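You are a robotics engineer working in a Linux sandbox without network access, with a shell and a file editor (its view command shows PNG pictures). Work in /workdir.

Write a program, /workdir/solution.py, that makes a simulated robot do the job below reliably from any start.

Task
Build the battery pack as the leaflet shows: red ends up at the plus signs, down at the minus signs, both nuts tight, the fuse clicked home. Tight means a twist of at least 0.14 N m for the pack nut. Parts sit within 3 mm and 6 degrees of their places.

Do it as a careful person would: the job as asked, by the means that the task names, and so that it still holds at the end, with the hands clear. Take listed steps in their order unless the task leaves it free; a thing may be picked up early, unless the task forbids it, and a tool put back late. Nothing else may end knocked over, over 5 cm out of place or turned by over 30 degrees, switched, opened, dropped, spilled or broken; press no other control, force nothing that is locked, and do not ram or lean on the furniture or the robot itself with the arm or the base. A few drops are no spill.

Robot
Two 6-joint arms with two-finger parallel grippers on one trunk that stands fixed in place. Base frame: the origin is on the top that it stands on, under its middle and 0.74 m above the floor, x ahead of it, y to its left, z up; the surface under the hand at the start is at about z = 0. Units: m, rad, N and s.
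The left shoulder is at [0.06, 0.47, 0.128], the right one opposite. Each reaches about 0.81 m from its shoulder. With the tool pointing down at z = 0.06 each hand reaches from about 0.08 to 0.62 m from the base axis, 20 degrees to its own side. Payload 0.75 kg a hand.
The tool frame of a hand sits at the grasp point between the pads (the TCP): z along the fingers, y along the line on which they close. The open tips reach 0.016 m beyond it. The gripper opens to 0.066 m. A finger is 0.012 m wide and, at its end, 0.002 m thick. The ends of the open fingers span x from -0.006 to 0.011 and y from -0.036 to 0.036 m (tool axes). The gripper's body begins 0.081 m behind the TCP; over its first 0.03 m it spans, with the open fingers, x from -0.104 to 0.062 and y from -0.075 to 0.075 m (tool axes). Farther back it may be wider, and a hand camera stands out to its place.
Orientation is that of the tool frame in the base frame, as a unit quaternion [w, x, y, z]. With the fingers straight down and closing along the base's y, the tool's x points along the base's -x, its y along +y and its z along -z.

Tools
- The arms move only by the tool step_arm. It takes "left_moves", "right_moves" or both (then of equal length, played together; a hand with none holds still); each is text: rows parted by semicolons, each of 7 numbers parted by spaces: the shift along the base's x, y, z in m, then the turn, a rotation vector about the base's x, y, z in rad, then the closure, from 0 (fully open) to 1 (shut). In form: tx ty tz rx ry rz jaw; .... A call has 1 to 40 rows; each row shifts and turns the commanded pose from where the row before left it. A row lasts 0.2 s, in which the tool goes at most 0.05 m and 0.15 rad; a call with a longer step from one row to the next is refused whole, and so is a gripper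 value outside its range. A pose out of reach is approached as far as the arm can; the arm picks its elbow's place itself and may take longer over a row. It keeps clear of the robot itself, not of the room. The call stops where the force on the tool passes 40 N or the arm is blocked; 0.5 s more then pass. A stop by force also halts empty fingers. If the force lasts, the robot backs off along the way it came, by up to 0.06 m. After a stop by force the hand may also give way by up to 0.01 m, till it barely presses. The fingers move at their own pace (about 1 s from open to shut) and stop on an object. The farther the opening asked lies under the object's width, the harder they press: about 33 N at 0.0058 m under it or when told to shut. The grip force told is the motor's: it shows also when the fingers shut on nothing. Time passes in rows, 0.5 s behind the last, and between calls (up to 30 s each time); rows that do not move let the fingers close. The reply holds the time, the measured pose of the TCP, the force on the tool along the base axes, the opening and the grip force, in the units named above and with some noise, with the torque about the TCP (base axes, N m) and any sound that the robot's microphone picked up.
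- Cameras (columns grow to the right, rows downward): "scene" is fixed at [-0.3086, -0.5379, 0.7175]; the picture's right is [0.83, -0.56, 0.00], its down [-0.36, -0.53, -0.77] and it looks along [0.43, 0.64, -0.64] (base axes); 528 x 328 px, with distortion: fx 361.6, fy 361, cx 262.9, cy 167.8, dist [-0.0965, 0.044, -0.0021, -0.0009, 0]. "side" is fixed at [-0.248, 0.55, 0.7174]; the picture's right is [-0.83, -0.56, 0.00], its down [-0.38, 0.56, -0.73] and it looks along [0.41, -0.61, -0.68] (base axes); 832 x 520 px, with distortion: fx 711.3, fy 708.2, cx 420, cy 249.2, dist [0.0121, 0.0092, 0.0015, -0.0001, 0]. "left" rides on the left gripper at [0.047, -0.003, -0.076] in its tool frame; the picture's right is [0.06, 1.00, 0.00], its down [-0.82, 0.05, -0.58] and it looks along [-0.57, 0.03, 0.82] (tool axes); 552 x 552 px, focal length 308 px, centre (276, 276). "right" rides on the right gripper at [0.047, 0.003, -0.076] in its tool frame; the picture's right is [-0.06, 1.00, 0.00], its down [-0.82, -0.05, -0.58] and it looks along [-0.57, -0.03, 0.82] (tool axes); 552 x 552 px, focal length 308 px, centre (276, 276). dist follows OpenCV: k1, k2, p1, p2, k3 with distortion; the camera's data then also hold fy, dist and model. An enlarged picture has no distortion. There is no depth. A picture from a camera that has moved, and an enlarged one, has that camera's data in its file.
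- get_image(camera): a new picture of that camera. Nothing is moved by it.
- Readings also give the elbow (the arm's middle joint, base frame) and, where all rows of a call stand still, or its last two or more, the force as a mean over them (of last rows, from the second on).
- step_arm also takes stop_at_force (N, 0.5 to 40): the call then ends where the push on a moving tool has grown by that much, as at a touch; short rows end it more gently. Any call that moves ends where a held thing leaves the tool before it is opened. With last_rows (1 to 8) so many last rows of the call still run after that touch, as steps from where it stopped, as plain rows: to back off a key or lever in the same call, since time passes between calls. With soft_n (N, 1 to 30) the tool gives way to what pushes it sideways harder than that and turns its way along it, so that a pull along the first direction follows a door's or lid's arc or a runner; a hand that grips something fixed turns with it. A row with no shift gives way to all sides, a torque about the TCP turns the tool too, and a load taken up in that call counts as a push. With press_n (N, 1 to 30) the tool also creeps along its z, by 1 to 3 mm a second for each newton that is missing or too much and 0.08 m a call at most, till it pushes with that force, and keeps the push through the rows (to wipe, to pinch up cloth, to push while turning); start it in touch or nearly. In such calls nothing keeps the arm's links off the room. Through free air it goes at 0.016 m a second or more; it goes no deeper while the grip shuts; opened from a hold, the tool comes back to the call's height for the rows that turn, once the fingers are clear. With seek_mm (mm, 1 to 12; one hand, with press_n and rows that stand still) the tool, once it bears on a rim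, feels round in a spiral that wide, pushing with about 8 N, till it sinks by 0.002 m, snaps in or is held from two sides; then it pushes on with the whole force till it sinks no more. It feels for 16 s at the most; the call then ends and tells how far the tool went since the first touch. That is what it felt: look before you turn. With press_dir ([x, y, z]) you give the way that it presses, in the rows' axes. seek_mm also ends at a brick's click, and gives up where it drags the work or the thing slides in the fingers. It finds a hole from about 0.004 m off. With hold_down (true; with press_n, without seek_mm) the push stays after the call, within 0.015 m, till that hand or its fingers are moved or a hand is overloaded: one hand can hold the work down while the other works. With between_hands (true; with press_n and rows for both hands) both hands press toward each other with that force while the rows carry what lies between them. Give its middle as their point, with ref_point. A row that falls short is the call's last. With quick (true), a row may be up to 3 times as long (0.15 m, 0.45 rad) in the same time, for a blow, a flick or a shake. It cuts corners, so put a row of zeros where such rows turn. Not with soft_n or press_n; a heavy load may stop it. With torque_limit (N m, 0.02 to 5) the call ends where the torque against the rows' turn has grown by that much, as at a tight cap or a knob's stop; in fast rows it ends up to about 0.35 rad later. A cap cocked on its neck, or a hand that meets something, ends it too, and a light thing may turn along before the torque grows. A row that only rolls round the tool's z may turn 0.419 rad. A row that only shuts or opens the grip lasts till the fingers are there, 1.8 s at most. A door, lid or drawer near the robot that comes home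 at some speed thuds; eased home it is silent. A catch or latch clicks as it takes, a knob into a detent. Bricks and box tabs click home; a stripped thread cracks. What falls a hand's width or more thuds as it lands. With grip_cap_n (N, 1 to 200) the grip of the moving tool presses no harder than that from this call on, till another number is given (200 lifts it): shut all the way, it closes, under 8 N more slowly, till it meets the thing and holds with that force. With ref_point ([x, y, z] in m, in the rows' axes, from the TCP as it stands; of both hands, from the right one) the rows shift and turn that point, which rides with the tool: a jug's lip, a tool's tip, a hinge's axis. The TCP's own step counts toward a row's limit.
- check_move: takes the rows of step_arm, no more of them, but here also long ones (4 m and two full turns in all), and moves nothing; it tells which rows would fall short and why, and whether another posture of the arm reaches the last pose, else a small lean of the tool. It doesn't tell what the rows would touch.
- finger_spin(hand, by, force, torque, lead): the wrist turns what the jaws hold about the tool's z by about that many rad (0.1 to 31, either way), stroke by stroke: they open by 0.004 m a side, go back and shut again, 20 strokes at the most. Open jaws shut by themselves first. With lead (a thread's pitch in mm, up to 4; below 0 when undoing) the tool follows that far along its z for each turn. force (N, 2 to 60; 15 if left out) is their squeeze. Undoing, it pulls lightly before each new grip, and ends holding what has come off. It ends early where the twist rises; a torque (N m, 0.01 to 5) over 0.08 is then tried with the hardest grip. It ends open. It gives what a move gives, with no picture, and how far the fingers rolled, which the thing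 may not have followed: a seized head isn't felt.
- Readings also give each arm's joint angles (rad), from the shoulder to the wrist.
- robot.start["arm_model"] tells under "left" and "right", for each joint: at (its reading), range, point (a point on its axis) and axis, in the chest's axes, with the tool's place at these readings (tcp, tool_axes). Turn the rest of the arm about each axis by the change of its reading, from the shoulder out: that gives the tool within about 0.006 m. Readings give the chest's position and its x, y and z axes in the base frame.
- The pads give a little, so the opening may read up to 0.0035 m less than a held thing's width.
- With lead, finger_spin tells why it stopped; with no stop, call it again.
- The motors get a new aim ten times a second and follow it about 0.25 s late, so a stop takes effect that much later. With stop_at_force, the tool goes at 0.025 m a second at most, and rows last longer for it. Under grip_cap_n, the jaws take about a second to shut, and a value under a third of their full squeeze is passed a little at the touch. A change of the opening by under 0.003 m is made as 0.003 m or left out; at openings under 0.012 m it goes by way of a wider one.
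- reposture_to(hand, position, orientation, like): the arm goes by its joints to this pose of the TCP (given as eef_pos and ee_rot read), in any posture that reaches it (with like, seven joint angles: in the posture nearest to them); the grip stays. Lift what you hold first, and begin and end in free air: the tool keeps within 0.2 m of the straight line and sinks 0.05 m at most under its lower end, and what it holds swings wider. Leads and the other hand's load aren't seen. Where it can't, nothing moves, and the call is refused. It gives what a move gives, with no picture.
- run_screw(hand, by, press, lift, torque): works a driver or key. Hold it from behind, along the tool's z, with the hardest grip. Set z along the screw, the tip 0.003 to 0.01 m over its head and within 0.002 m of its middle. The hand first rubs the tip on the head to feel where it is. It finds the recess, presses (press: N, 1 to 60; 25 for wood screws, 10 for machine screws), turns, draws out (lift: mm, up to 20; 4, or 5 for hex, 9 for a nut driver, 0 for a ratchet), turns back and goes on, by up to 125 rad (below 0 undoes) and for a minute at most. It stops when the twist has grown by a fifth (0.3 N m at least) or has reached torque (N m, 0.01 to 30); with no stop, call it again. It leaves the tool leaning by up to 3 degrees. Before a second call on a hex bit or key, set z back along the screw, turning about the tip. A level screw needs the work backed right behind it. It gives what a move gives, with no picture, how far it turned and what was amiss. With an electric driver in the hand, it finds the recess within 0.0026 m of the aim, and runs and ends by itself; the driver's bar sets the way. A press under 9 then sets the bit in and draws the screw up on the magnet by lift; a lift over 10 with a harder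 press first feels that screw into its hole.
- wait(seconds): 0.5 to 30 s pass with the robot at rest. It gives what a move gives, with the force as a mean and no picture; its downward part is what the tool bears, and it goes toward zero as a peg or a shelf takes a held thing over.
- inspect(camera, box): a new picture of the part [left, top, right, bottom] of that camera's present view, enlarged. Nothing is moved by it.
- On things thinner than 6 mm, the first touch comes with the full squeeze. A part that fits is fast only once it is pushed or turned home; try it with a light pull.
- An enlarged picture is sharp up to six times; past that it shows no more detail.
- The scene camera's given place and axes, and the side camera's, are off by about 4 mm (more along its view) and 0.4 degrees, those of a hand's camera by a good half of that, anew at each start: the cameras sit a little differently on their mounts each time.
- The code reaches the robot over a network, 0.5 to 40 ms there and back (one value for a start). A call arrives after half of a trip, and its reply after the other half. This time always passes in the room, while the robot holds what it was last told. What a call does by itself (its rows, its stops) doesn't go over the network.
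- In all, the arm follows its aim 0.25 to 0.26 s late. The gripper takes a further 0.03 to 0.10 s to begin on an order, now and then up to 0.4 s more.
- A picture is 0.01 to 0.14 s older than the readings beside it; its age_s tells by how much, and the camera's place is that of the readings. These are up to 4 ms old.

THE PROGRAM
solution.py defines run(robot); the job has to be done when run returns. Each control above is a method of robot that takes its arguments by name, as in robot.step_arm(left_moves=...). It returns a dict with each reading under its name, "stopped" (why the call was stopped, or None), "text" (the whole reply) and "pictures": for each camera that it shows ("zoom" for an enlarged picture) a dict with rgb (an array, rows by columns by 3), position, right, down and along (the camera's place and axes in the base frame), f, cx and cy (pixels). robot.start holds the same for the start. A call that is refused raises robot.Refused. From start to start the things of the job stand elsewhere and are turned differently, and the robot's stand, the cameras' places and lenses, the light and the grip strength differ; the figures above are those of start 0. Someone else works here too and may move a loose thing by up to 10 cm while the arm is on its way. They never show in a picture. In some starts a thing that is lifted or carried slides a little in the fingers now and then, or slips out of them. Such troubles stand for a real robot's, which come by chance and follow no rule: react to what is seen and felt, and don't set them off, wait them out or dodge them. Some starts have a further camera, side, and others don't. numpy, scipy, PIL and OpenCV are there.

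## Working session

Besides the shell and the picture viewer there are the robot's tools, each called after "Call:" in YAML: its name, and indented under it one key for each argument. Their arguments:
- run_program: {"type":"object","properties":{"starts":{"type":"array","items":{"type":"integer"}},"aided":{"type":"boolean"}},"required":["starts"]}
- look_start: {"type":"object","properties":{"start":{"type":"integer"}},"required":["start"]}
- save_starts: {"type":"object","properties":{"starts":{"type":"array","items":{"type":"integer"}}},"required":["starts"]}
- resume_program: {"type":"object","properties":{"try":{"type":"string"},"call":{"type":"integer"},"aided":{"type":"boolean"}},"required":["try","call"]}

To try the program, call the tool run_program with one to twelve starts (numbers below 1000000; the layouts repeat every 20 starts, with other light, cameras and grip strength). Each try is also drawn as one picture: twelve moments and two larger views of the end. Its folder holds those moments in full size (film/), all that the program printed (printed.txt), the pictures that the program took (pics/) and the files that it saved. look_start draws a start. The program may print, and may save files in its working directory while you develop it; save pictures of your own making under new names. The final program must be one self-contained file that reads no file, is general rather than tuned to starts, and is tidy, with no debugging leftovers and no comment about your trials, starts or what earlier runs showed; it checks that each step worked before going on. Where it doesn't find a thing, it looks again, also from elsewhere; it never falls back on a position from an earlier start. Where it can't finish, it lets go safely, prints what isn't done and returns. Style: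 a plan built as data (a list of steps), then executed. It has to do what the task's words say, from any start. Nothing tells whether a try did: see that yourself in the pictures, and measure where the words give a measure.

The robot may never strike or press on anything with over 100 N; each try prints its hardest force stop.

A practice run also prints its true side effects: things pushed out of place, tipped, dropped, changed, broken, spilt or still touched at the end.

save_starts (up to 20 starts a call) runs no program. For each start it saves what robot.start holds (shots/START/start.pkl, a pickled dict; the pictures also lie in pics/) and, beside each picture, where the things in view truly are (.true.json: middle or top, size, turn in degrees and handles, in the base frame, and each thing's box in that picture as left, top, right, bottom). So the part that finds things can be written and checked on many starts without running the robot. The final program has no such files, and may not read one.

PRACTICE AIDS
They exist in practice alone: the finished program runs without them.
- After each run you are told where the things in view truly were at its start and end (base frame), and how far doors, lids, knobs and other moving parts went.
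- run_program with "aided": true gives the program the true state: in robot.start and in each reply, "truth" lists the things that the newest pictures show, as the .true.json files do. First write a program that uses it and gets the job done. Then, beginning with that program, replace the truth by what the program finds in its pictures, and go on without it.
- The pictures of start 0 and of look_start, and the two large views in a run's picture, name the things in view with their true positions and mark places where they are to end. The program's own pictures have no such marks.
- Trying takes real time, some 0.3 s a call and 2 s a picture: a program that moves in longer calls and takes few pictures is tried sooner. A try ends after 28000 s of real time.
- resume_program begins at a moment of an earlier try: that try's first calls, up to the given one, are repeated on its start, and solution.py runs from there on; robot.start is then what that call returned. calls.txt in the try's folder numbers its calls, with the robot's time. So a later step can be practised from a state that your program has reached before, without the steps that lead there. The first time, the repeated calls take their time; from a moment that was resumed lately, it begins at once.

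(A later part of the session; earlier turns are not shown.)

```bash
cd /workdir && ls dev dev/src && wc -l dev/src/*.py && cat dev/src/a_geom.py dev/src/b_shape.py
```

```text
dev:
build.py
dv.py
e1.py
e2.py
e3.py
e4.py
e5.py
e6.py
e7.py
grav.txt
hook.py
kin.py
lib0.py
lib1.py
m_scene0.jpg
m_scene1.jpg
m_side0.jpg
m_side1.jpg
mont.py
r1.pkl
r4.pkl
r7.pkl
show.py
src
t.png
t1.py
t10.py
t11.py
t2.png
t2.py
t3.py
t4.py
t5.py
t6.py
t7.py
t8.py
t9.py
tile.py
tri.py
v.py

dev/src:
a_geom.py
b_shape.py
c_fit.py
d_body.py
e_arm.py
  105 dev/src/a_geom.py
  161 dev/src/b_shape.py
  137 dev/src/c_fit.py
   92 dev/src/d_body.py
  242 dev/src/e_arm.py
  737 total
import itertools

import cv2
import numpy as np
from scipy.spatial import ConvexHull
from scipy.spatial.transform import Rotation

MM = 1e-3
DEG = np.pi / 180
EX, EY, EZ = np.eye(3)


# ---------------------------------------------------------------- geometry

def rot(vector):
    return cv2.Rodrigues(np.array(vector, float))[0]


def rotvec(matrix):
    return Rotation.from_matrix(matrix).as_rotvec()


def pose(position=(0, 0, 0), matrix=np.eye(3)):
    T = np.eye(4)
    T[:3, :3], T[:3, 3] = matrix, position
    return T


def flat(x, y, z=0.0, yaw=0.0):
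    return pose((x, y, z), rot(yaw * EZ))


def inv(T):
    return pose(-T[:3, :3].T @ T[:3, 3], T[:3, :3].T)


def apply(T, points):
    return np.asarray(points, float) @ T[:3, :3].T + T[:3, 3]


def nudge(six):
    return pose(six[:3], rot(six[3:]))


def six_of(T):
    return np.r_[T[:3, 3], rotvec(T[:3, :3])]


def gap_between(A, B):
    """The shift and the turn, along the base's axes, that take pose A to pose B."""
    return np.r_[B[:3, 3] - A[:3, 3], rotvec(B[:3, :3] @ A[:3, :3].T)]


def twists(T, points, axes):
    """How a frame shifts and turns, along its own axes, when it is turned about each of these lines."""
    return np.vstack([T[:3, :3].T @ np.cross(axes, T[:3, 3] - points).T, T[:3, :3].T @ np.transpose(axes)])


def carried(T):
    """How a frame at T shifts and turns, along its own axes, with a nudge of the frame that carries it."""
    return np.hstack([np.vstack([T[:3, :3].T, np.zeros((3, 3))]), twists(T, np.zeros(3), np.eye(3))])


def shifted(T, shift):
    return pose(T[:3, 3] + shift, T[:3, :3])


def unit(v):
    return np.asarray(v, float) / max(np.linalg.norm(v), 1e-12)


def norm(v):
    return float(np.linalg.norm(v))


def wrap(angle):
    return (angle + np.pi) % (2 * np.pi) - np.pi


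def yaw_of(T):
    return float(np.arctan2(T[1, 0], T[0, 0]))


def angle_between(a, b):
    return float(np.arccos(np.clip(unit(a) @ unit(b), -1, 1)))


def swing(a, b):
    """The least rotation that takes direction a to direction b."""
    axis = np.cross(a, b)
    if norm(axis) < 1e-9:
        axis = np.cross(a, EX if abs(unit(a)[0]) < 0.9 else EY)
    return rot(unit(axis) * angle_between(a, b))


def between(A, B, share):
    turn = rotvec(B[:3, :3] @ A[:3, :3].T)
    return pose(A[:3, 3] + share * (B[:3, 3] - A[:3, 3]), rot(share * turn) @ A[:3, :3])


def fingers_down(yaw):
    """Tool axes with the fingers down and the hand's camera looking along yaw."""
    return rot(yaw * EZ) @ np.diag([-1.0, 1.0, -1.0])


# ---------------------------------------------------------------- shapes and their edges

# A paint is a mix of red, green and blue that is higher on a surface than around it.
RED = (1.0, -0.7, -0.5)
GREEN = (-0.7, 1.0, -0.6)
BLUE = (-0.6, -0.5, 1.0)
ORANGE = (1.0, -0.3, -0.8)
YELLOW = (0.5, 0.3, -0.9)
RED_RIM = (1.0, -0.3, -0.3)
BLUE_RIM = (-0.4, 0.0, 1.0)
DARK = (-0.2, -0.5, -0.2)
LIGHT = (0.2, 0.5, 0.2)
NOT_BLUE = (0.6, 0.4, -0.9)
ANY = (0.0, 0.0, 0.0)


def straight_edge(a, b, inward, paint, gap):
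    a, b = np.array(a, float), np.array(b, float)
    count = max(2, int(round(norm(b - a) / gap)))
    points = a + np.outer((np.arange(count) + 0.5) / count, b - a)
    return np.hstack([points, np.tile(np.r_[unit(b - a), inward, paint], (count, 1))])


def round_edge(x, y, z, radius, paint, gap):
    count = max(12, int(round(2 * np.pi * radius / gap)))
    turn = (np.arange(count) + 0.5) * 2 * np.pi / count
    out = np.c_[np.cos(turn), np.sin(turn), np.zeros(count)]
    return np.hstack([out * radius + (x, y, z), np.cross(EZ, out), -out, np.tile(paint, (count, 1))])


NO_EDGE = np.zeros((0, 12))


class Box:
    """A block along the part's axes; edges() gives rows of point, tangent, inward, paint.

    crease is the paint of its top against its own sides; without foot, its lowest edges (in shadow) are left out.
    """

    def __init__(self, xs, ys, zs, paint=None, gap=3.0, crease=None, foot=True):
        self.span = np.array([xs, ys, zs], float) * MM
        self.paint, self.gap, self.crease, self.foot = paint, gap * MM, crease, foot

    def edges(self, eye):
        rows, span = [NO_EDGE], self.span
        if self.paint is None:
            return NO_EDGE
        for (i, j), (s, t) in itertools.product(((0, 1), (0, 2), (1, 2)), itertools.product((0, 1), repeat=2)):
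            face_i = (eye[i] - span[i, s]) * (2 * s - 1) > 0
            face_j = (eye[j] - span[j, t]) * (2 * t - 1) > 0
            a, b, inward = span[:, 0].copy(), span[:, 1].copy(), np.zeros(3)
            a[i] = b[i] = span[i, s]
            a[j] = b[j] = span[j, t]
            inward[i] = 1 - 2 * s
            if face_i != face_j and (self.foot or (j, t) != (2, 0)):
                inward[j] = 1 - 2 * t
                rows.append(straight_edge(a, b, inward, self.paint, self.gap))
            elif face_i and face_j and self.crease and (j, t) == (2, 1):
                rows.append(straight_edge(a, b, inward, self.crease, self.gap))
        return np.vstack(rows)

    def hides(self, points, eye):
        way = eye - points
        way[np.abs(way) < 1e-9] = 1e-9
        a, b = (self.span[:, 0] + 1e-4 - points) / way, (self.span[:, 1] - 1e-4 - points) / way
        return np.maximum(np.minimum(a, b).max(1), 0) < np.minimum(np.maximum(a, b).min(1), 1)


class Rod:
    """A cylinder along the part's z; ends names the ends whose outline shows."""

    def __init__(self, x, y, zs, radius, paint=None, ends=(0, 1), gap=2.0):
        self.at, self.zs, self.radius = np.array([x, y]) * MM, np.array(zs) * MM, radius * MM
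        self.paint, self.ends, self.gap = paint, ends, gap * MM

    def edges(self, eye):
        if self.paint is None:
            return NO_EDGE
        rows, to_eye = [NO_EDGE], eye[:2] - self.at
        if norm(to_eye) > 1.3 * self.radius:
            for side in (-1, 1):
                turn = np.arctan2(to_eye[1], to_eye[0]) + side * np.arccos(self.radius / norm(to_eye))
                out = np.array([np.cos(turn), np.sin(turn)])
                ends = [np.r_[self.at + self.radius * out, z] for z in self.zs]
                rows.append(straight_edge(*ends, np.r_[-out, 0], self.paint, self.gap))
        for end in self.ends:
            ring = round_edge(*self.at, self.zs[end], self.radius, self.paint, self.gap)
            wall_shows = np.sum((ring[:, :3] - eye) * ring[:, 6:9], axis=1) > 0
            face_shows = (eye[2] - self.zs[end]) * (2 * end - 1) > 0
            ring[:, 8] = 1 - 2 * end
            rows.append(ring[wall_shows != face_shows])
        return np.vstack(rows)

    def hides(self, points, eye):
        way, off = eye - points, points[:, :2] - self.at
        way[np.abs(way) < 1e-9] = 1e-9
        a, b = np.sum(way[:, :2] ** 2, axis=1), np.sum(way[:, :2] * off, axis=1)
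        root = b * b - a * (np.sum(off ** 2, axis=1) - (self.radius - 1e-4) ** 2)
        half = np.sqrt(np.maximum(root, 0))
        z0, z1 = (self.zs[0] + 1e-4 - points[:, 2]) / way[:, 2], (self.zs[1] - 1e-4 - points[:, 2]) / way[:, 2]
        enter = np.maximum.reduce([(-b - half) / a, np.minimum(z0, z1), np.zeros(len(a))])
        leave = np.minimum.reduce([(-b + half) / a, np.maximum(z0, z1), np.ones(len(a))])
        return (root > 0) & (enter < leave)


class Wedge:
    """The convex hull of some corners; it only hides things."""

    def __init__(self, corners):
        self.faces = ConvexHull(np.array(corners) * MM).equations

    def edges(self, eye):
        return NO_EDGE

    def hides(self, points, eye):
        height, rate = points @ self.faces[:, :3].T + self.faces[:, 3], (eye - points) @ self.faces[:, :3].T
        cross = -height / np.where(np.abs(rate) < 1e-12, 1e-12, rate)
        return np.where(rate < 0, cross, 0).max(1) < np.where(rate >= 0, cross, 1).min(1)


class Mark:
    """Edges that show wherever nothing hides them."""

    def __init__(self, rows):
        self.rows = rows

    def edges(self, eye):
        return self.rows

    def hides(self, points, eye):
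        return np.zeros(len(points), bool)


def disc(x, y, z, radius, paint, gap=2.0):
    return Mark(round_edge(x * MM, y * MM, z * MM, radius * MM, paint, gap * MM))


def band(z, radius, paint):
    """A border round a cylinder, with the paint above it."""
    rows = round_edge(0, 0, z * MM, radius * MM, paint, 1.5 * MM)
    rows[:, 6:9] = EZ
    return Mark(rows)


def patch(xs, ys, z, paint, gap=2.0):
    corners = np.array([(xs[0], ys[0], z), (xs[1], ys[0], z), (xs[1], ys[1], z), (xs[0], ys[1], z)]) * MM
    return Mark(np.vstack([straight_edge(a, b, np.cross(EZ, unit(b - a)), paint, gap * MM)
                           for a, b in zip(corners, np.roll(corners, -1, axis=0))]))


def minus(paint):
    return tuple(-c for c in paint)


def hidden_by(shape, points, eye):
    hidden = np.zeros(len(points), bool)
    for piece in shape:
        hidden |= piece.hides(points, eye)
    return hidden
```

```bash
cd /workdir && cat dev/src/c_fit.py dev/src/d_body.py
```

```text
# ---------------------------------------------------------------- fitting shapes to pictures

class View:
    """A picture with its camera's pose; cover lists (shape, pose) of things that may be in the way."""

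    def __init__(self, picture, camera, cover=()):
        self.rgb = picture["rgb"].astype(np.float32)
        self.f, self.centre = picture["f"], np.array([picture["cx"], picture["cy"]]) - 0.5
        self.camera, self.cover = camera, list(cover)
        self.size = np.array(self.rgb.shape[1::-1])
        self.blurs = {}

    def blurred(self, width):
        if width not in self.blurs:
            self.blurs[width] = cv2.GaussianBlur(self.rgb, (0, 0), width)
        return self.blurs[width]

    def project(self, points):
        local = apply(inv(self.camera), points)
        return self.centre + self.f * local[..., :2] / np.maximum(local[..., 2:], 1e-3)

    def ray(self, pixels):
        pixels = (np.asarray(pixels, float) - self.centre) / self.f
        return np.concatenate([pixels, np.ones(pixels.shape[:-1] + (1,))], axis=-1) @ self.camera[:3, :3].T

    def on_level(self, pixels, z):
        ray = self.ray(pixels)
        return self.camera[:3, 3] + ray * (z - self.camera[2, 3]) / np.minimum(ray[..., 2:], -1e-3)

    def shows(self, points):
        """Which of the points are in the picture and not behind its cover."""
        pixels = self.project(points)
        shown = np.all((pixels > 3) & (pixels < self.size - 4), axis=1)
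        for shape, T in self.cover:
            back = inv(T)
            shown &= ~hidden_by(shape, apply(back, points), apply(back, self.camera[:3, 3]))
        return shown

    def sample(self, pixels, blur=0.6):
        pixels = np.asarray(pixels, np.float32)
        return cv2.remap(self.blurred(blur), pixels[..., 0], pixels[..., 1], cv2.INTER_LINEAR,
                         borderMode=cv2.BORDER_REPLICATE)

    def outline(self, shape, T):
        """The shape's visible edge points: in its own frame, in the picture, outward normals, paints."""
        eye = apply(inv(T), self.camera[:3, 3])
        rows = np.vstack([piece.edges(eye) for piece in shape])
        rows = rows[~hidden_by(shape, rows[:, :3], eye)]
        rows = rows[self.shows(apply(T, rows[:, :3]))]
        pixels, ahead, inside = (self.project(apply(T, rows[:, :3] + 1e-4 * step))
                                 for step in (0, rows[:, 3:6], rows[:, 6:9]))
        normals = (ahead - pixels)[:, ::-1] * (1, -1)
        normals /= np.maximum(np.linalg.norm(normals, axis=1, keepdims=True), 1e-9)
        normals *= np.where(np.sum(normals * (inside - pixels), axis=1) > 0, -1, 1)[:, None]
        return rows[:, :3], pixels, normals, rows[:, 9:]


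def contrast(step, paints):
    """How well colour steps (inside less outside; points by tries by rgb) agree with the paints."""
    plain = 0.4 * np.linalg.norm(step, axis=2)
    return np.where(np.any(paints, axis=1)[:, None], np.einsum("ntc,nc->nt", step, paints), plain)


def find_edges(view, shape, T, reach):
    """For each visible edge point, how far out along its normal the edge is seen (pixels), or nan."""
    points, pixels, normals, paints = view.outline(shape, T)
    if not len(points):
        return points, pixels, normals, np.zeros(0)
    offsets = np.arange(-reach - 1, reach + 1.01, 0.5)
    profile = view.sample(pixels[:, None] + offsets[None, :, None] * normals[:, None])
    score, offsets = contrast(profile[:, :-4] - profile[:, 4:], paints), offsets[2:-2]
    peaks = (score[:, 1:-1] >= score[:, :-2]) & (score[:, 1:-1] > score[:, 2:]) & (score[:, 1:-1] > 11)
    liking = peaks * np.sqrt(np.abs(score[:, 1:-1])) * np.exp(-0.5 * (offsets[1:-1] / reach) ** 2)
    best, rows = liking.argmax(1) + 1, np.arange(len(points))
    before, top, after = (score[rows, best + k] for k in (-1, 0, 1))
    found = offsets[best] + 0.25 * (before - after) / np.minimum(before - 2 * top + after, -1e-6)
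    return points, pixels, normals, np.where(peaks.any(1), found, np.nan)


def snap(view, shape, T, reach, turns=(0.0,)):
    """Slide the shape across the picture (reach in m), at each turn about z, to where its edges match best."""
    depth = apply(inv(view.camera), T[:3, 3])[2]
    span = reach * view.f / max(depth, 0.03)
    stride = max(1.5, span / 14)
    slides = np.array([(u, v) for u in np.arange(-14, 15) * stride for v in np.arange(-14, 15) * stride
                       if np.hypot(u, v) <= span])
    blur = round(0.6 * stride, 1)
    best = (-np.inf, T)
    for turn in turns:
        turned = T @ flat(0, 0, 0, turn)
        _, pixels, normals, paints = view.outline(shape, turned)
        if len(pixels) < 12:
            continue
        some = slice(None, None, max(1, len(pixels) // 150))
        pixels, out = pixels[some, None] + slides[None], stride * normals[some, None]
        step = view.sample(pixels - out, blur) - view.sample(pixels + out, blur)
        score = np.clip(contrast(step, paints[some]), -10, 35).mean(0)
        score *= 1 - 0.15 * np.sum(slides ** 2, axis=1) / max(span, 1) ** 2
        if score.max() > best[0]:
            best = (score.max(), shifted(turned, view.camera[:3, :2] @ slides[score.argmax()] * depth / view.f))
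    return best[1]


class Fit:
    """A fitted pose, the share and number of edge points that agree, and what they tell (information)."""

    def __init__(self, T, share=0.0, count=0, information=np.zeros((6, 6)), evidence=None):
        self.pose, self.share, self.count, self.information = T, share, count, information
        self.evidence = T if evidence is None else evidence


def fit(views, shape, T, spread, prior=None, reaches=(6, 4, 3, 2, 2)):
    """Fit the shape's pose to the views; spread is how far it may be from prior, along and about its axes."""
    prior = T if prior is None else prior
    stiffness = np.diag(1 / np.square(spread))
    for reach in reaches:
        slopes, gaps, total = [], [], 0
        for view in views:
            points, pixels, normals, found = find_edges(view, shape, T, reach)
            seen, total = np.isfinite(found), total + len(found)
            points, pixels, normals = points[seen], pixels[seen], normals[seen]
            slopes.append(np.stack([np.sum((view.project(apply(T @ nudge(1e-6 * step), points)) - pixels) * normals,
                                           axis=1) * 1e6 for step in np.eye(6)], axis=1))
            gaps.append(found[seen])
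        slopes, gaps = np.vstack(slopes), np.concatenate(gaps)
        if len(gaps) < 8:
            return Fit(T)
        away, step = six_of(inv(prior) @ T), np.zeros(6)
        for scale in np.geomspace(reach, max(0.6, reach / 4), 5):
            weights = 1 / (1 + ((gaps - slopes @ step) / scale) ** 2) ** 2
            information = slopes.T @ (weights[:, None] * slopes)
            step = np.linalg.solve(information + stiffness, slopes.T @ (weights * gaps) - stiffness @ away)
        T = T @ nudge(step)
    agree = int(np.sum(np.abs(gaps - slopes @ step) < 1.0))
    return Fit(T, agree / total, agree, information)


# ---------------------------------------------------------------- the robot's body

JOINTS = [0, 1, 3, 4, 5, 6]
LOWEST = np.array([-3.054, -1.815, 0.035, -3.054, -1.833, -3.054])
HIGHEST = np.array([3.054, 1.222, 3.107, 3.054, 2.199, 3.054])
JOINT_MARGIN = np.array([0.05, 0.05, 0.05, 0.16, 0.16, 0.16])
UPPER_ARM, FOREARM, HAND = np.array([0.05955, 0, 0.3]), 0.3, 0.1997
OPENING = 0.066
TIP = 0.016
PAD_MIDDLE = 0.0034
MOUNTS = {"left": nudge([0.047, -0.003, -0.076, -0.49044, -0.46129, 1.45982]),
          "right": nudge([0.047, 0.003, -0.076, -0.46907, -0.49763, 1.57467])}


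def about_y(angle):
    c, s = np.cos(angle), np.sin(angle)
    return np.array([[c, 0, s], [0, 1, 0], [-s, 0, c]])


def about_z(angle):
    c, s = np.cos(angle), np.sin(angle)
    return np.array([[c, -s, 0], [s, c, 0], [0, 0, 1]])


class Chain:
    """Kinematics of one arm: waist, shoulder, elbow, forearm roll, wrist pitch, wrist roll."""

    def __init__(self, side):
        self.sign = 1 if side == "left" else -1
        self.shoulder = np.array([0.06, 0.47 * self.sign, 0.128])

    def frames(self, q):
        """The tool's pose, and a point on each joint's axis with that axis."""
        upper = about_z(-self.sign * q[0]) @ about_y(q[1])
        fore = upper @ about_y(q[2])
        hand = fore @ about_z(-self.sign * q[3]) @ about_y(q[4])
        elbow = self.shoulder + upper @ UPPER_ARM
        wrist = elbow + FOREARM * fore[:, 2]
        points = np.array([self.shoulder, self.shoulder, elbow, wrist, wrist, wrist])
        axes = np.array([-self.sign * EZ, upper[:, 1], upper[:, 1], -self.sign * fore[:, 2], hand[:, 1],
                         -self.sign * hand[:, 2]])
        return pose(wrist + HAND * hand[:, 2], hand @ about_z(-self.sign * q[5])), points, axes

    def tool(self, q):
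        return self.frames(q)[0]

    def jacobian(self, q, point=(0, 0, 0)):
        T, points, axes = self.frames(q)
        return np.vstack([np.cross(axes, apply(T, point) - points).T, axes.T])

    def solve(self, T, near):
        """The joint angles for this pose that lie nearest to the given ones, or None."""
        wrist = T[:3, 3] - HAND * T[:3, 2] - self.shoulder
        upper, bend = norm(UPPER_ARM), np.arctan2(UPPER_ARM[0], UPPER_ARM[2])
        cosine = (wrist @ wrist - upper ** 2 - FOREARM ** 2) / (2 * upper * FOREARM)
        if abs(cosine) > 0.995:
            return None
        heading, fold = np.arctan2(wrist[1], wrist[0]), np.arccos(cosine)
        lift = np.arctan2(norm(wrist[:2]), wrist[2]) - np.arctan2(FOREARM * np.sin(fold), upper + FOREARM * cosine)
        rest = (about_z(heading) @ about_y(lift + fold)).T @ T[:3, :3]
        choices = []
        for way in (1, -1):
            first = np.arctan2(way * rest[1, 2], way * rest[0, 2])
            pitch = way * np.arccos(np.clip(rest[2, 2], -1, 1))
            last = yaw_of((about_z(first) @ about_y(pitch)).T @ rest)
            q = np.array([-self.sign * heading, lift - bend, fold + bend, -self.sign * first, pitch, -self.sign * last])
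            if np.all((q > LOWEST + JOINT_MARGIN) & (q < HIGHEST - JOINT_MARGIN)):
                choices.append(q)
        return min(choices, key=lambda q: norm(q - near), default=None)


def finger_corners(width):
    """For each finger, the corners of its end and of its root (mm, tool frame)."""
    levels = ((16, -2, 9, 0, 2.5), (-14, -13.5, 15, 2.7, 15.5), (-38, -19, 20, 5.5, 28), (-66, -24, 27, 7, 40))
    rings = [[(x, y, z) for x in (x0, x1) for y in (y0, y1)] for z, x0, x1, y0, y1 in levels]
    return [(np.array(a + b) + (0, width / MM / 2, 0)) * (1, side, 1)
            for side in (-1, 1) for a, b in zip(rings, rings[1:])]


def finger_cover(width):
    return [Wedge(corners + 1.2 * np.sign(corners - corners.mean(0))) for corners in finger_corners(width)]


def finger_edges(width):
    """The edges of the finger ends that a hand's camera sees against whatever lies behind."""
    rows = []
    for side in (-1, 1):
        near, far, back, outer, root = ((x * MM, side * (width / 2 + y * MM), z * MM) for x, y, z in (
            (8.4, 0, 16), (-1.5, 0, 16), (-12.7, 3.2, -14), (8.4, 2.06, 16), (14.4, 14.9, -14)))
        rows += [straight_edge(near, far, -EZ, DARK, 0.7 * MM), straight_edge(far, back, EX + side * EY, DARK, 1.5 * MM),
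                 straight_edge(outer, root, -EX - EZ, DARK, 1.5 * MM)]
    return [Mark(np.vstack(rows))]
```

```bash
cd /workdir && cat dev/src/e_arm.py dev/hook.py dev/build.py
```

```text
# ---------------------------------------------------------------- moving the arms

FAST, STEADY, SLOW = (0.036, 0.13), (0.016, 0.08), (0.004, 0.03)
JOINT_SCATTER = np.array([0.07, 0.12, 0.12, 0.1, 0.13, 0.12]) * DEG
STILL = np.array([0.015, 0.02, 0.03, 0.04, 0.04, 0.08]) * DEG


class Trouble(Exception):
    """Something did not go as planned."""


class Arm:
    """One arm. Its joints stick within a band round their aim, so each aim leads the joint by half that band."""

    def __init__(self, robot, side):
        self.robot, self.side, self.chain = robot, side, Chain(side)
        self.offsets, self.mount, self.jaw = np.zeros(6), MOUNTS[side], 0.0
        self.load, self.grip = None, np.eye(4)
        self.note(robot.start)
        self.resync()

    def note(self, reply):
        w, x, y, z = reply[self.side + "_ee_rot"]
        told = pose(reply[self.side + "_eef_pos"], Rotation.from_quat([x, y, z, w]).as_matrix())
        q = np.array(reply[self.side + "_joint angles"])[JOINTS]
        trust = np.repeat([10.0, 0.7], 3)
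        slopes = trust[:, None] * self.chain.jacobian(q)
        self.read = q + np.linalg.solve(slopes.T @ slopes + np.eye(6),
                                        slopes.T @ (trust * gap_between(self.chain.tool(q), told)))
        self.width, self.squeeze = reply[self.side + "_gripper_width"], reply[self.side + "_grasp_force"]

    def resync(self):
        """Take it that the aim is where the arm stands, as it is after a call that the robot steered itself."""
        self.aimed, self.aim, self.bias = self.read.copy(), self.chain.tool(self.read), np.zeros(6)

    @property
    def joints(self):
        return self.read + self.offsets

    @property
    def tool(self):
        return self.chain.tool(self.joints)

    @property
    def camera(self):
        return self.tool @ self.mount

    def band(self, q):
        span = norm(self.chain.frames(q)[1][3, :2] - self.chain.shoulder[:2])
        return np.array([0.13, 0.45 + 1.35 * span, 0.45, 0.18, 0.22, 0.18]) * DEG

    def line(self, goal, start=None):
        """Joint angles along the straight way to a pose, or None where it is out of reach."""
        path = [self.joints if start is None else start]
        here = self.chain.tool(path[0])
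        way = gap_between(here, goal)
        count = int(max(norm(way[:3]) / 0.01, norm(way[3:]) / 0.08)) + 1
        for share in np.arange(1, count + 1) / count:
            q = self.chain.solve(between(here, goal, share), path[-1])
            if q is None or np.abs(q - path[-1]).max() > 0.6:
                return None
            path.append(q)
        return path

    def sweep(self, goal, start=None):
        """Joint angles along the way to other joint angles."""
        start = self.joints if start is None else start
        return list(np.linspace(start, goal, int(np.abs(goal - start).max() / 0.05) + 2))

    def aims_for(self, path, pace):
        """One aim for each row, easing in and out, and the way in which each joint moves last."""
        path, tools = np.array(path), [self.chain.tool(q) for q in path]
        steps = [gap_between(a, b) for a, b in zip(tools, tools[1:])]
        rows = np.r_[0, np.cumsum([max(norm(s[:3]) / pace[0], norm(s[3:]) / pace[1], 1e-9) for s in steps])]
        speeds = np.r_[0.5, np.ones(int(np.ceil(rows[-1] - 1.2))), 0.5, 0.2] if rows[-1] > 0.7 else np.array([2.0, 1.0])
        marks = np.r_[0, np.cumsum(speeds)] * rows[-1] / speeds.sum()
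        stops = np.stack([np.interp(marks, rows, column) for column in path.T], axis=1)
        ways = np.sign(np.diff(stops, axis=0)) * (np.ptp(stops, axis=0) > STILL)
        return [q - self.offsets + self.bias + way * self.band(q) for q, way in zip(stops[1:], ways)], ways[-1]

    def rows_for(self, aims):
        rows = []
        for q in aims:
            goal = self.chain.tool(q)
            way = gap_between(self.aim, goal)
            for left in range(int(max(norm(way[:3]) / 0.048, norm(way[3:]) / 0.145)) + 1, 0, -1):
                step = np.round(gap_between(self.aim, goal) / left, 4)
                self.aim = pose(self.aim[:3, 3] + step[:3], rot(step[3:]) @ self.aim[:3, :3])
                rows.append(step)
            self.aimed = q
        return rows

    def learn(self, before, ways):
        """Move the middle of each joint's band to fit how far the joint now lies behind its aim."""
        lag, band = self.aimed - self.read, self.band(self.joints)
        moved = ways * (self.read - before)
        gain = np.where(moved > 3 * DEG, 0.9, np.where(moved > 0.05 * DEG, 0.6, 0.0))
        self.bias += gain * (lag - ways * band - self.bias)
        self.bias = np.clip(self.bias, lag - 1.15 * band, lag + 1.15 * band)

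    def correction(self, goal, point, slack):
        """The step of as few joints as will bring a point of the tool to its place, the tool nearly to its pose."""
        error = gap_between(self.tool @ pose(point), goal @ pose(point)) / slack
        slopes = self.chain.jacobian(self.joints, point) / slack[:, None]
        best = (np.inf, None)
        for used in map(np.array, itertools.product((0.0, 1.0), repeat=6)):
            some = slopes * used
            step = np.linalg.solve(some.T @ some + 25 * np.eye(6), some.T @ error)
            cost = np.sum((error - some @ step) ** 2) + 0.4 * np.sum((some * JOINT_SCATTER) ** 2)
            best = min(best, (cost, step), key=lambda pair: pair[0])
        return best[1]


class Body:
    """Both arms, and the calls that move them."""

    def __init__(self, robot):
        self.robot, self.reply = robot, robot.start
        self.left, self.right = self.arms = Arm(robot, "left"), Arm(robot, "right")

    def other(self, arm):
        return self.right if arm is self.left else self.left

    def call(self, control, **arguments):
        try:
            self.reply = getattr(self.robot, control)(**arguments)
        except self.robot.Refused as refusal:
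            raise Trouble(f"{control} was refused: {refusal}") from refusal
        for arm in self.arms:
            arm.note(self.reply)
        return self.reply

    def play(self, rows, **options):
        """Play rows (by arm) together; tells why they were stopped, if they were."""
        count = max(len(some) for some in rows.values())
        for first in range(0, count, 40):
            texts = {}
            for arm, some in rows.items():
                some = (list(some) + [np.zeros(6)] * count)[first:min(count, first + 40)]
                texts[arm.side + "_moves"] = ";".join(" ".join(f"{x:.4f}" for x in (*row, arm.jaw)) for row in some)
            reply = self.call("step_arm", **texts, **options)
            if reply["stopped"] or "out of reach" in reply["text"]:
                for arm in rows:
                    arm.resync()
                return reply["stopped"] or "out of reach"
        return None

    def follow(self, paths, pace=FAST, free=True):
        """Move arms along paths of joint angles; free says that they touch nothing at the end."""
        plans = {arm: (arm.read, *arm.aims_for(path, pace)) for arm, path in paths.items()}
        stopped = self.play({arm: arm.rows_for(aims) for arm, (_, aims, _) in plans.items()})
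        if stopped:
            raise Trouble(f"a move was stopped: {stopped}")
        for arm, (before, _, ways) in plans.items():
            if free:
                arm.learn(before, ways)

    def straight(self, arm, goal, pace=STEADY, free=True):
        path = arm.line(goal)
        if path is None:
            raise Trouble(f"the {arm.side} arm does not reach")
        self.follow({arm: path}, pace, free)

    def settle(self, arm, goal, point=(0, 0, 0), within=(0.5, 0.5, 1.5), turn=(0.6, 0.6, 0.6), tries=5):
        """Correct the pose in free air till a point of the tool is within so many mm, and the tool within degrees."""
        slack = np.r_[np.array(within) * MM, np.array(turn) * DEG]
        for _ in range(tries):
            if norm(gap_between(arm.tool @ pose(point), goal @ pose(point)) / slack) < 1.25:
                break
            self.follow({arm: [arm.joints, arm.joints + arm.correction(goal, point, slack)]}, STEADY)
            trace("settle", gap_between(arm.tool @ pose(point), goal @ pose(point)) * np.repeat([1e3, 57.3], 3))  #dev

    def set_jaw(self, arm, width, **options):
        arm.jaw = float(np.clip(1 - width / OPENING, 0, 1))
        self.play({arm: [np.zeros(6)]}, **options)

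    def view(self, arm, points=None, cover=()):
        """A picture from a hand's camera, enlarged to hold the given points."""
        box = None
        if points is not None:
            lens = self.robot.start["pictures"][arm.side]
            size = np.array(lens["rgb"].shape[1::-1])
            local = apply(inv(arm.camera), points)
            pixels = np.clip((lens["cx"], lens["cy"]) + lens["f"] * local[:, :2] / np.maximum(local[:, 2:], 0.01), 0, size)
            side = int(np.clip(np.ptp(pixels, axis=0).max(), size.min() / 4, size.min()))
            corner = np.clip((pixels.min(0) + pixels.max(0) - side) / 2, 0, size - side).astype(int)
            if side < 0.85 * size.min():
                box = [int(x) for x in (*corner, *(corner + side))]
        if box:
            picture = self.robot.inspect(camera=arm.side, box=box)["pictures"]["zoom"]
        else:
            picture = self.robot.get_image(camera=arm.side)["pictures"][arm.side]
        return View(picture, arm.camera, [(finger_cover(arm.width), arm.tool), *cover])


class Calibration:
    """Finds the arms' joint offsets and camera mounts from sightings of the fingers and of one standing thing."""

    SPREAD = np.r_[np.tile(np.r_[np.array([0.7, 0.7, 0.7, 4, 4, 4]) * DEG, [2.5 * MM] * 3, [0.25 * DEG] * 3], 2), 1, 1, 1]
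    FLOOR = np.diag(np.square([0.15 * MM] * 3 + [0.12 * DEG] * 3))

    def __init__(self, arms):
        self.arms, self.fingers, self.sightings = arms, [], []
        self.values = np.zeros(27)

    @property
    def thing(self):
        return flat(*self.values[24:26], 0, self.values[26])

    def weight(self, found):
        return np.linalg.inv(4 * np.linalg.inv(found.information + 1e-3 * np.eye(6)) + self.FLOOR)

    def add_fingers(self, arm, view, found):
        self.fingers.append((arm, None, inv(view.camera) @ found.pose, self.weight(found)))

    def add(self, arm, view, found):
        if not self.sightings:
            self.values[24:] = *found.pose[:2, 3], yaw_of(found.pose)
        self.sightings.append((arm, arm.read, inv(view.camera) @ found.pose, self.weight(found)))

    def solve(self):
        """Fit all sightings and set the arms; tells the worst misfit, in standard deviations."""
        for _ in range(8):
            prior = np.r_[self.values[:24], 0, 0, 0]
            stiffness, pull, worst = np.diag(self.SPREAD ** -2), -prior / self.SPREAD ** 2, 0
            for arm, read, seen, weight in self.fingers + self.sightings:
                first, slopes = 12 * self.arms.index(arm), np.zeros((6, 27))
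                expected = inv(MOUNTS[arm.side] @ nudge(self.values[first + 6:first + 12]))
                if read is not None:
                    tool, points, axes = arm.chain.frames(read + self.values[first:first + 6])
                    expected = expected @ inv(tool) @ self.thing
                    slopes[:, first:first + 6] = -twists(self.thing, points, axes)
                    slopes[:3, 24:26], slopes[5, 26] = self.thing[:2, :3].T, 1
                slopes[:, first + 6:first + 12] = -carried(expected)
                error = six_of(inv(expected) @ seen)
                worst = max(worst, np.sqrt(error @ weight @ error))
                stiffness += slopes.T @ weight @ slopes
                pull += slopes.T @ weight @ error
            self.values += np.linalg.solve(stiffness, pull)
        for arm, values in zip(self.arms, self.values[:24].reshape(2, 12)):
            arm.offsets, arm.mount = values[:6].copy(), MOUNTS[arm.side] @ nudge(values[6:])
        return worst


# ---- dev harness
import pickle, time
np.set_printoptions(precision=2, suppress=True, linewidth=200)
_LOG = dict(calls=[], views=[], t=0, n=0)
def trace(*a):
    print(f"[{_LOG['n']:3d} {_LOG['t']:5.0f}]", *[round(float(x), 3) if isinstance(x, (float, np.floating)) else x for x in a])
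def keep(label, view, items, **more):
    ok = cv2.imencode('.png', view.rgb.astype(np.uint8)[:, :, ::-1])[1].tobytes()
    _LOG['views'].append(dict(label=label, n=_LOG['n'], rgb=ok, f=view.f, cx=view.centre[0] + .5, cy=view.centre[1] + .5, camera=view.camera,
        items=[(T, [a for a in find_edges(view, s, T, 2)]) for s, T in items], cover=[T for _, T in view.cover], width=getattr(view, 'width', .066), **more))
class _Proxy:
    def __init__(s, r): s._r = r; s.start = r.start; s.Refused = r.Refused; s.truth = r.start.get('truth')
    def __getattr__(s, name):
        def f(**k):
            r = getattr(s._r, name)(**k); _LOG['n'] += 1; _LOG['t'] = r.get('time', _LOG['t'])
            if r.get('truth'): s.truth = r['truth']
            _LOG['calls'].append(dict(name=name, args=k, reply={a: b for a, b in r.items() if a != 'pictures'}))
            extra = [l for l in r['text'].split('\n') if not l.startswith(('time', 'left_', 'right_', 'left joints', 'right joints', 'chest'))]
            if name not in ('get_image', 'inspect') and (extra or r['stopped']): trace('   >>', name, r['stopped'], extra)
            return r
        return f
_run = run
def run(robot):
    t0 = time.time()
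    try: _run(_Proxy(robot))
    finally:
        pickle.dump(_LOG, open('log.pkl', 'wb')); trace('real', time.time() - t0, 'cpu', time.process_time())
def truth(robot, name):
    return [t for t in robot.truth if t['name'] == name]
import glob,sys,re,os
here=os.path.dirname(os.path.abspath(__file__))
final='final' in sys.argv
parts=[open(f).read().strip('\n') for f in sorted(glob.glob(here+'/src/*.py'))]+[open(here+'/'+f).read() for f in sys.argv[1:] if f!='final']
s='\n\n\n'.join(parts)+'\n'
if final: s=''.join(l for l in s.splitlines(True) if not l.rstrip().endswith('#dev'))
else: s+=open(here+'/hook.py').read()
compile(s,'solution.py','exec'); open(here+'/../solution.py','w').write(s); print(len(s.splitlines()),'lines')
```

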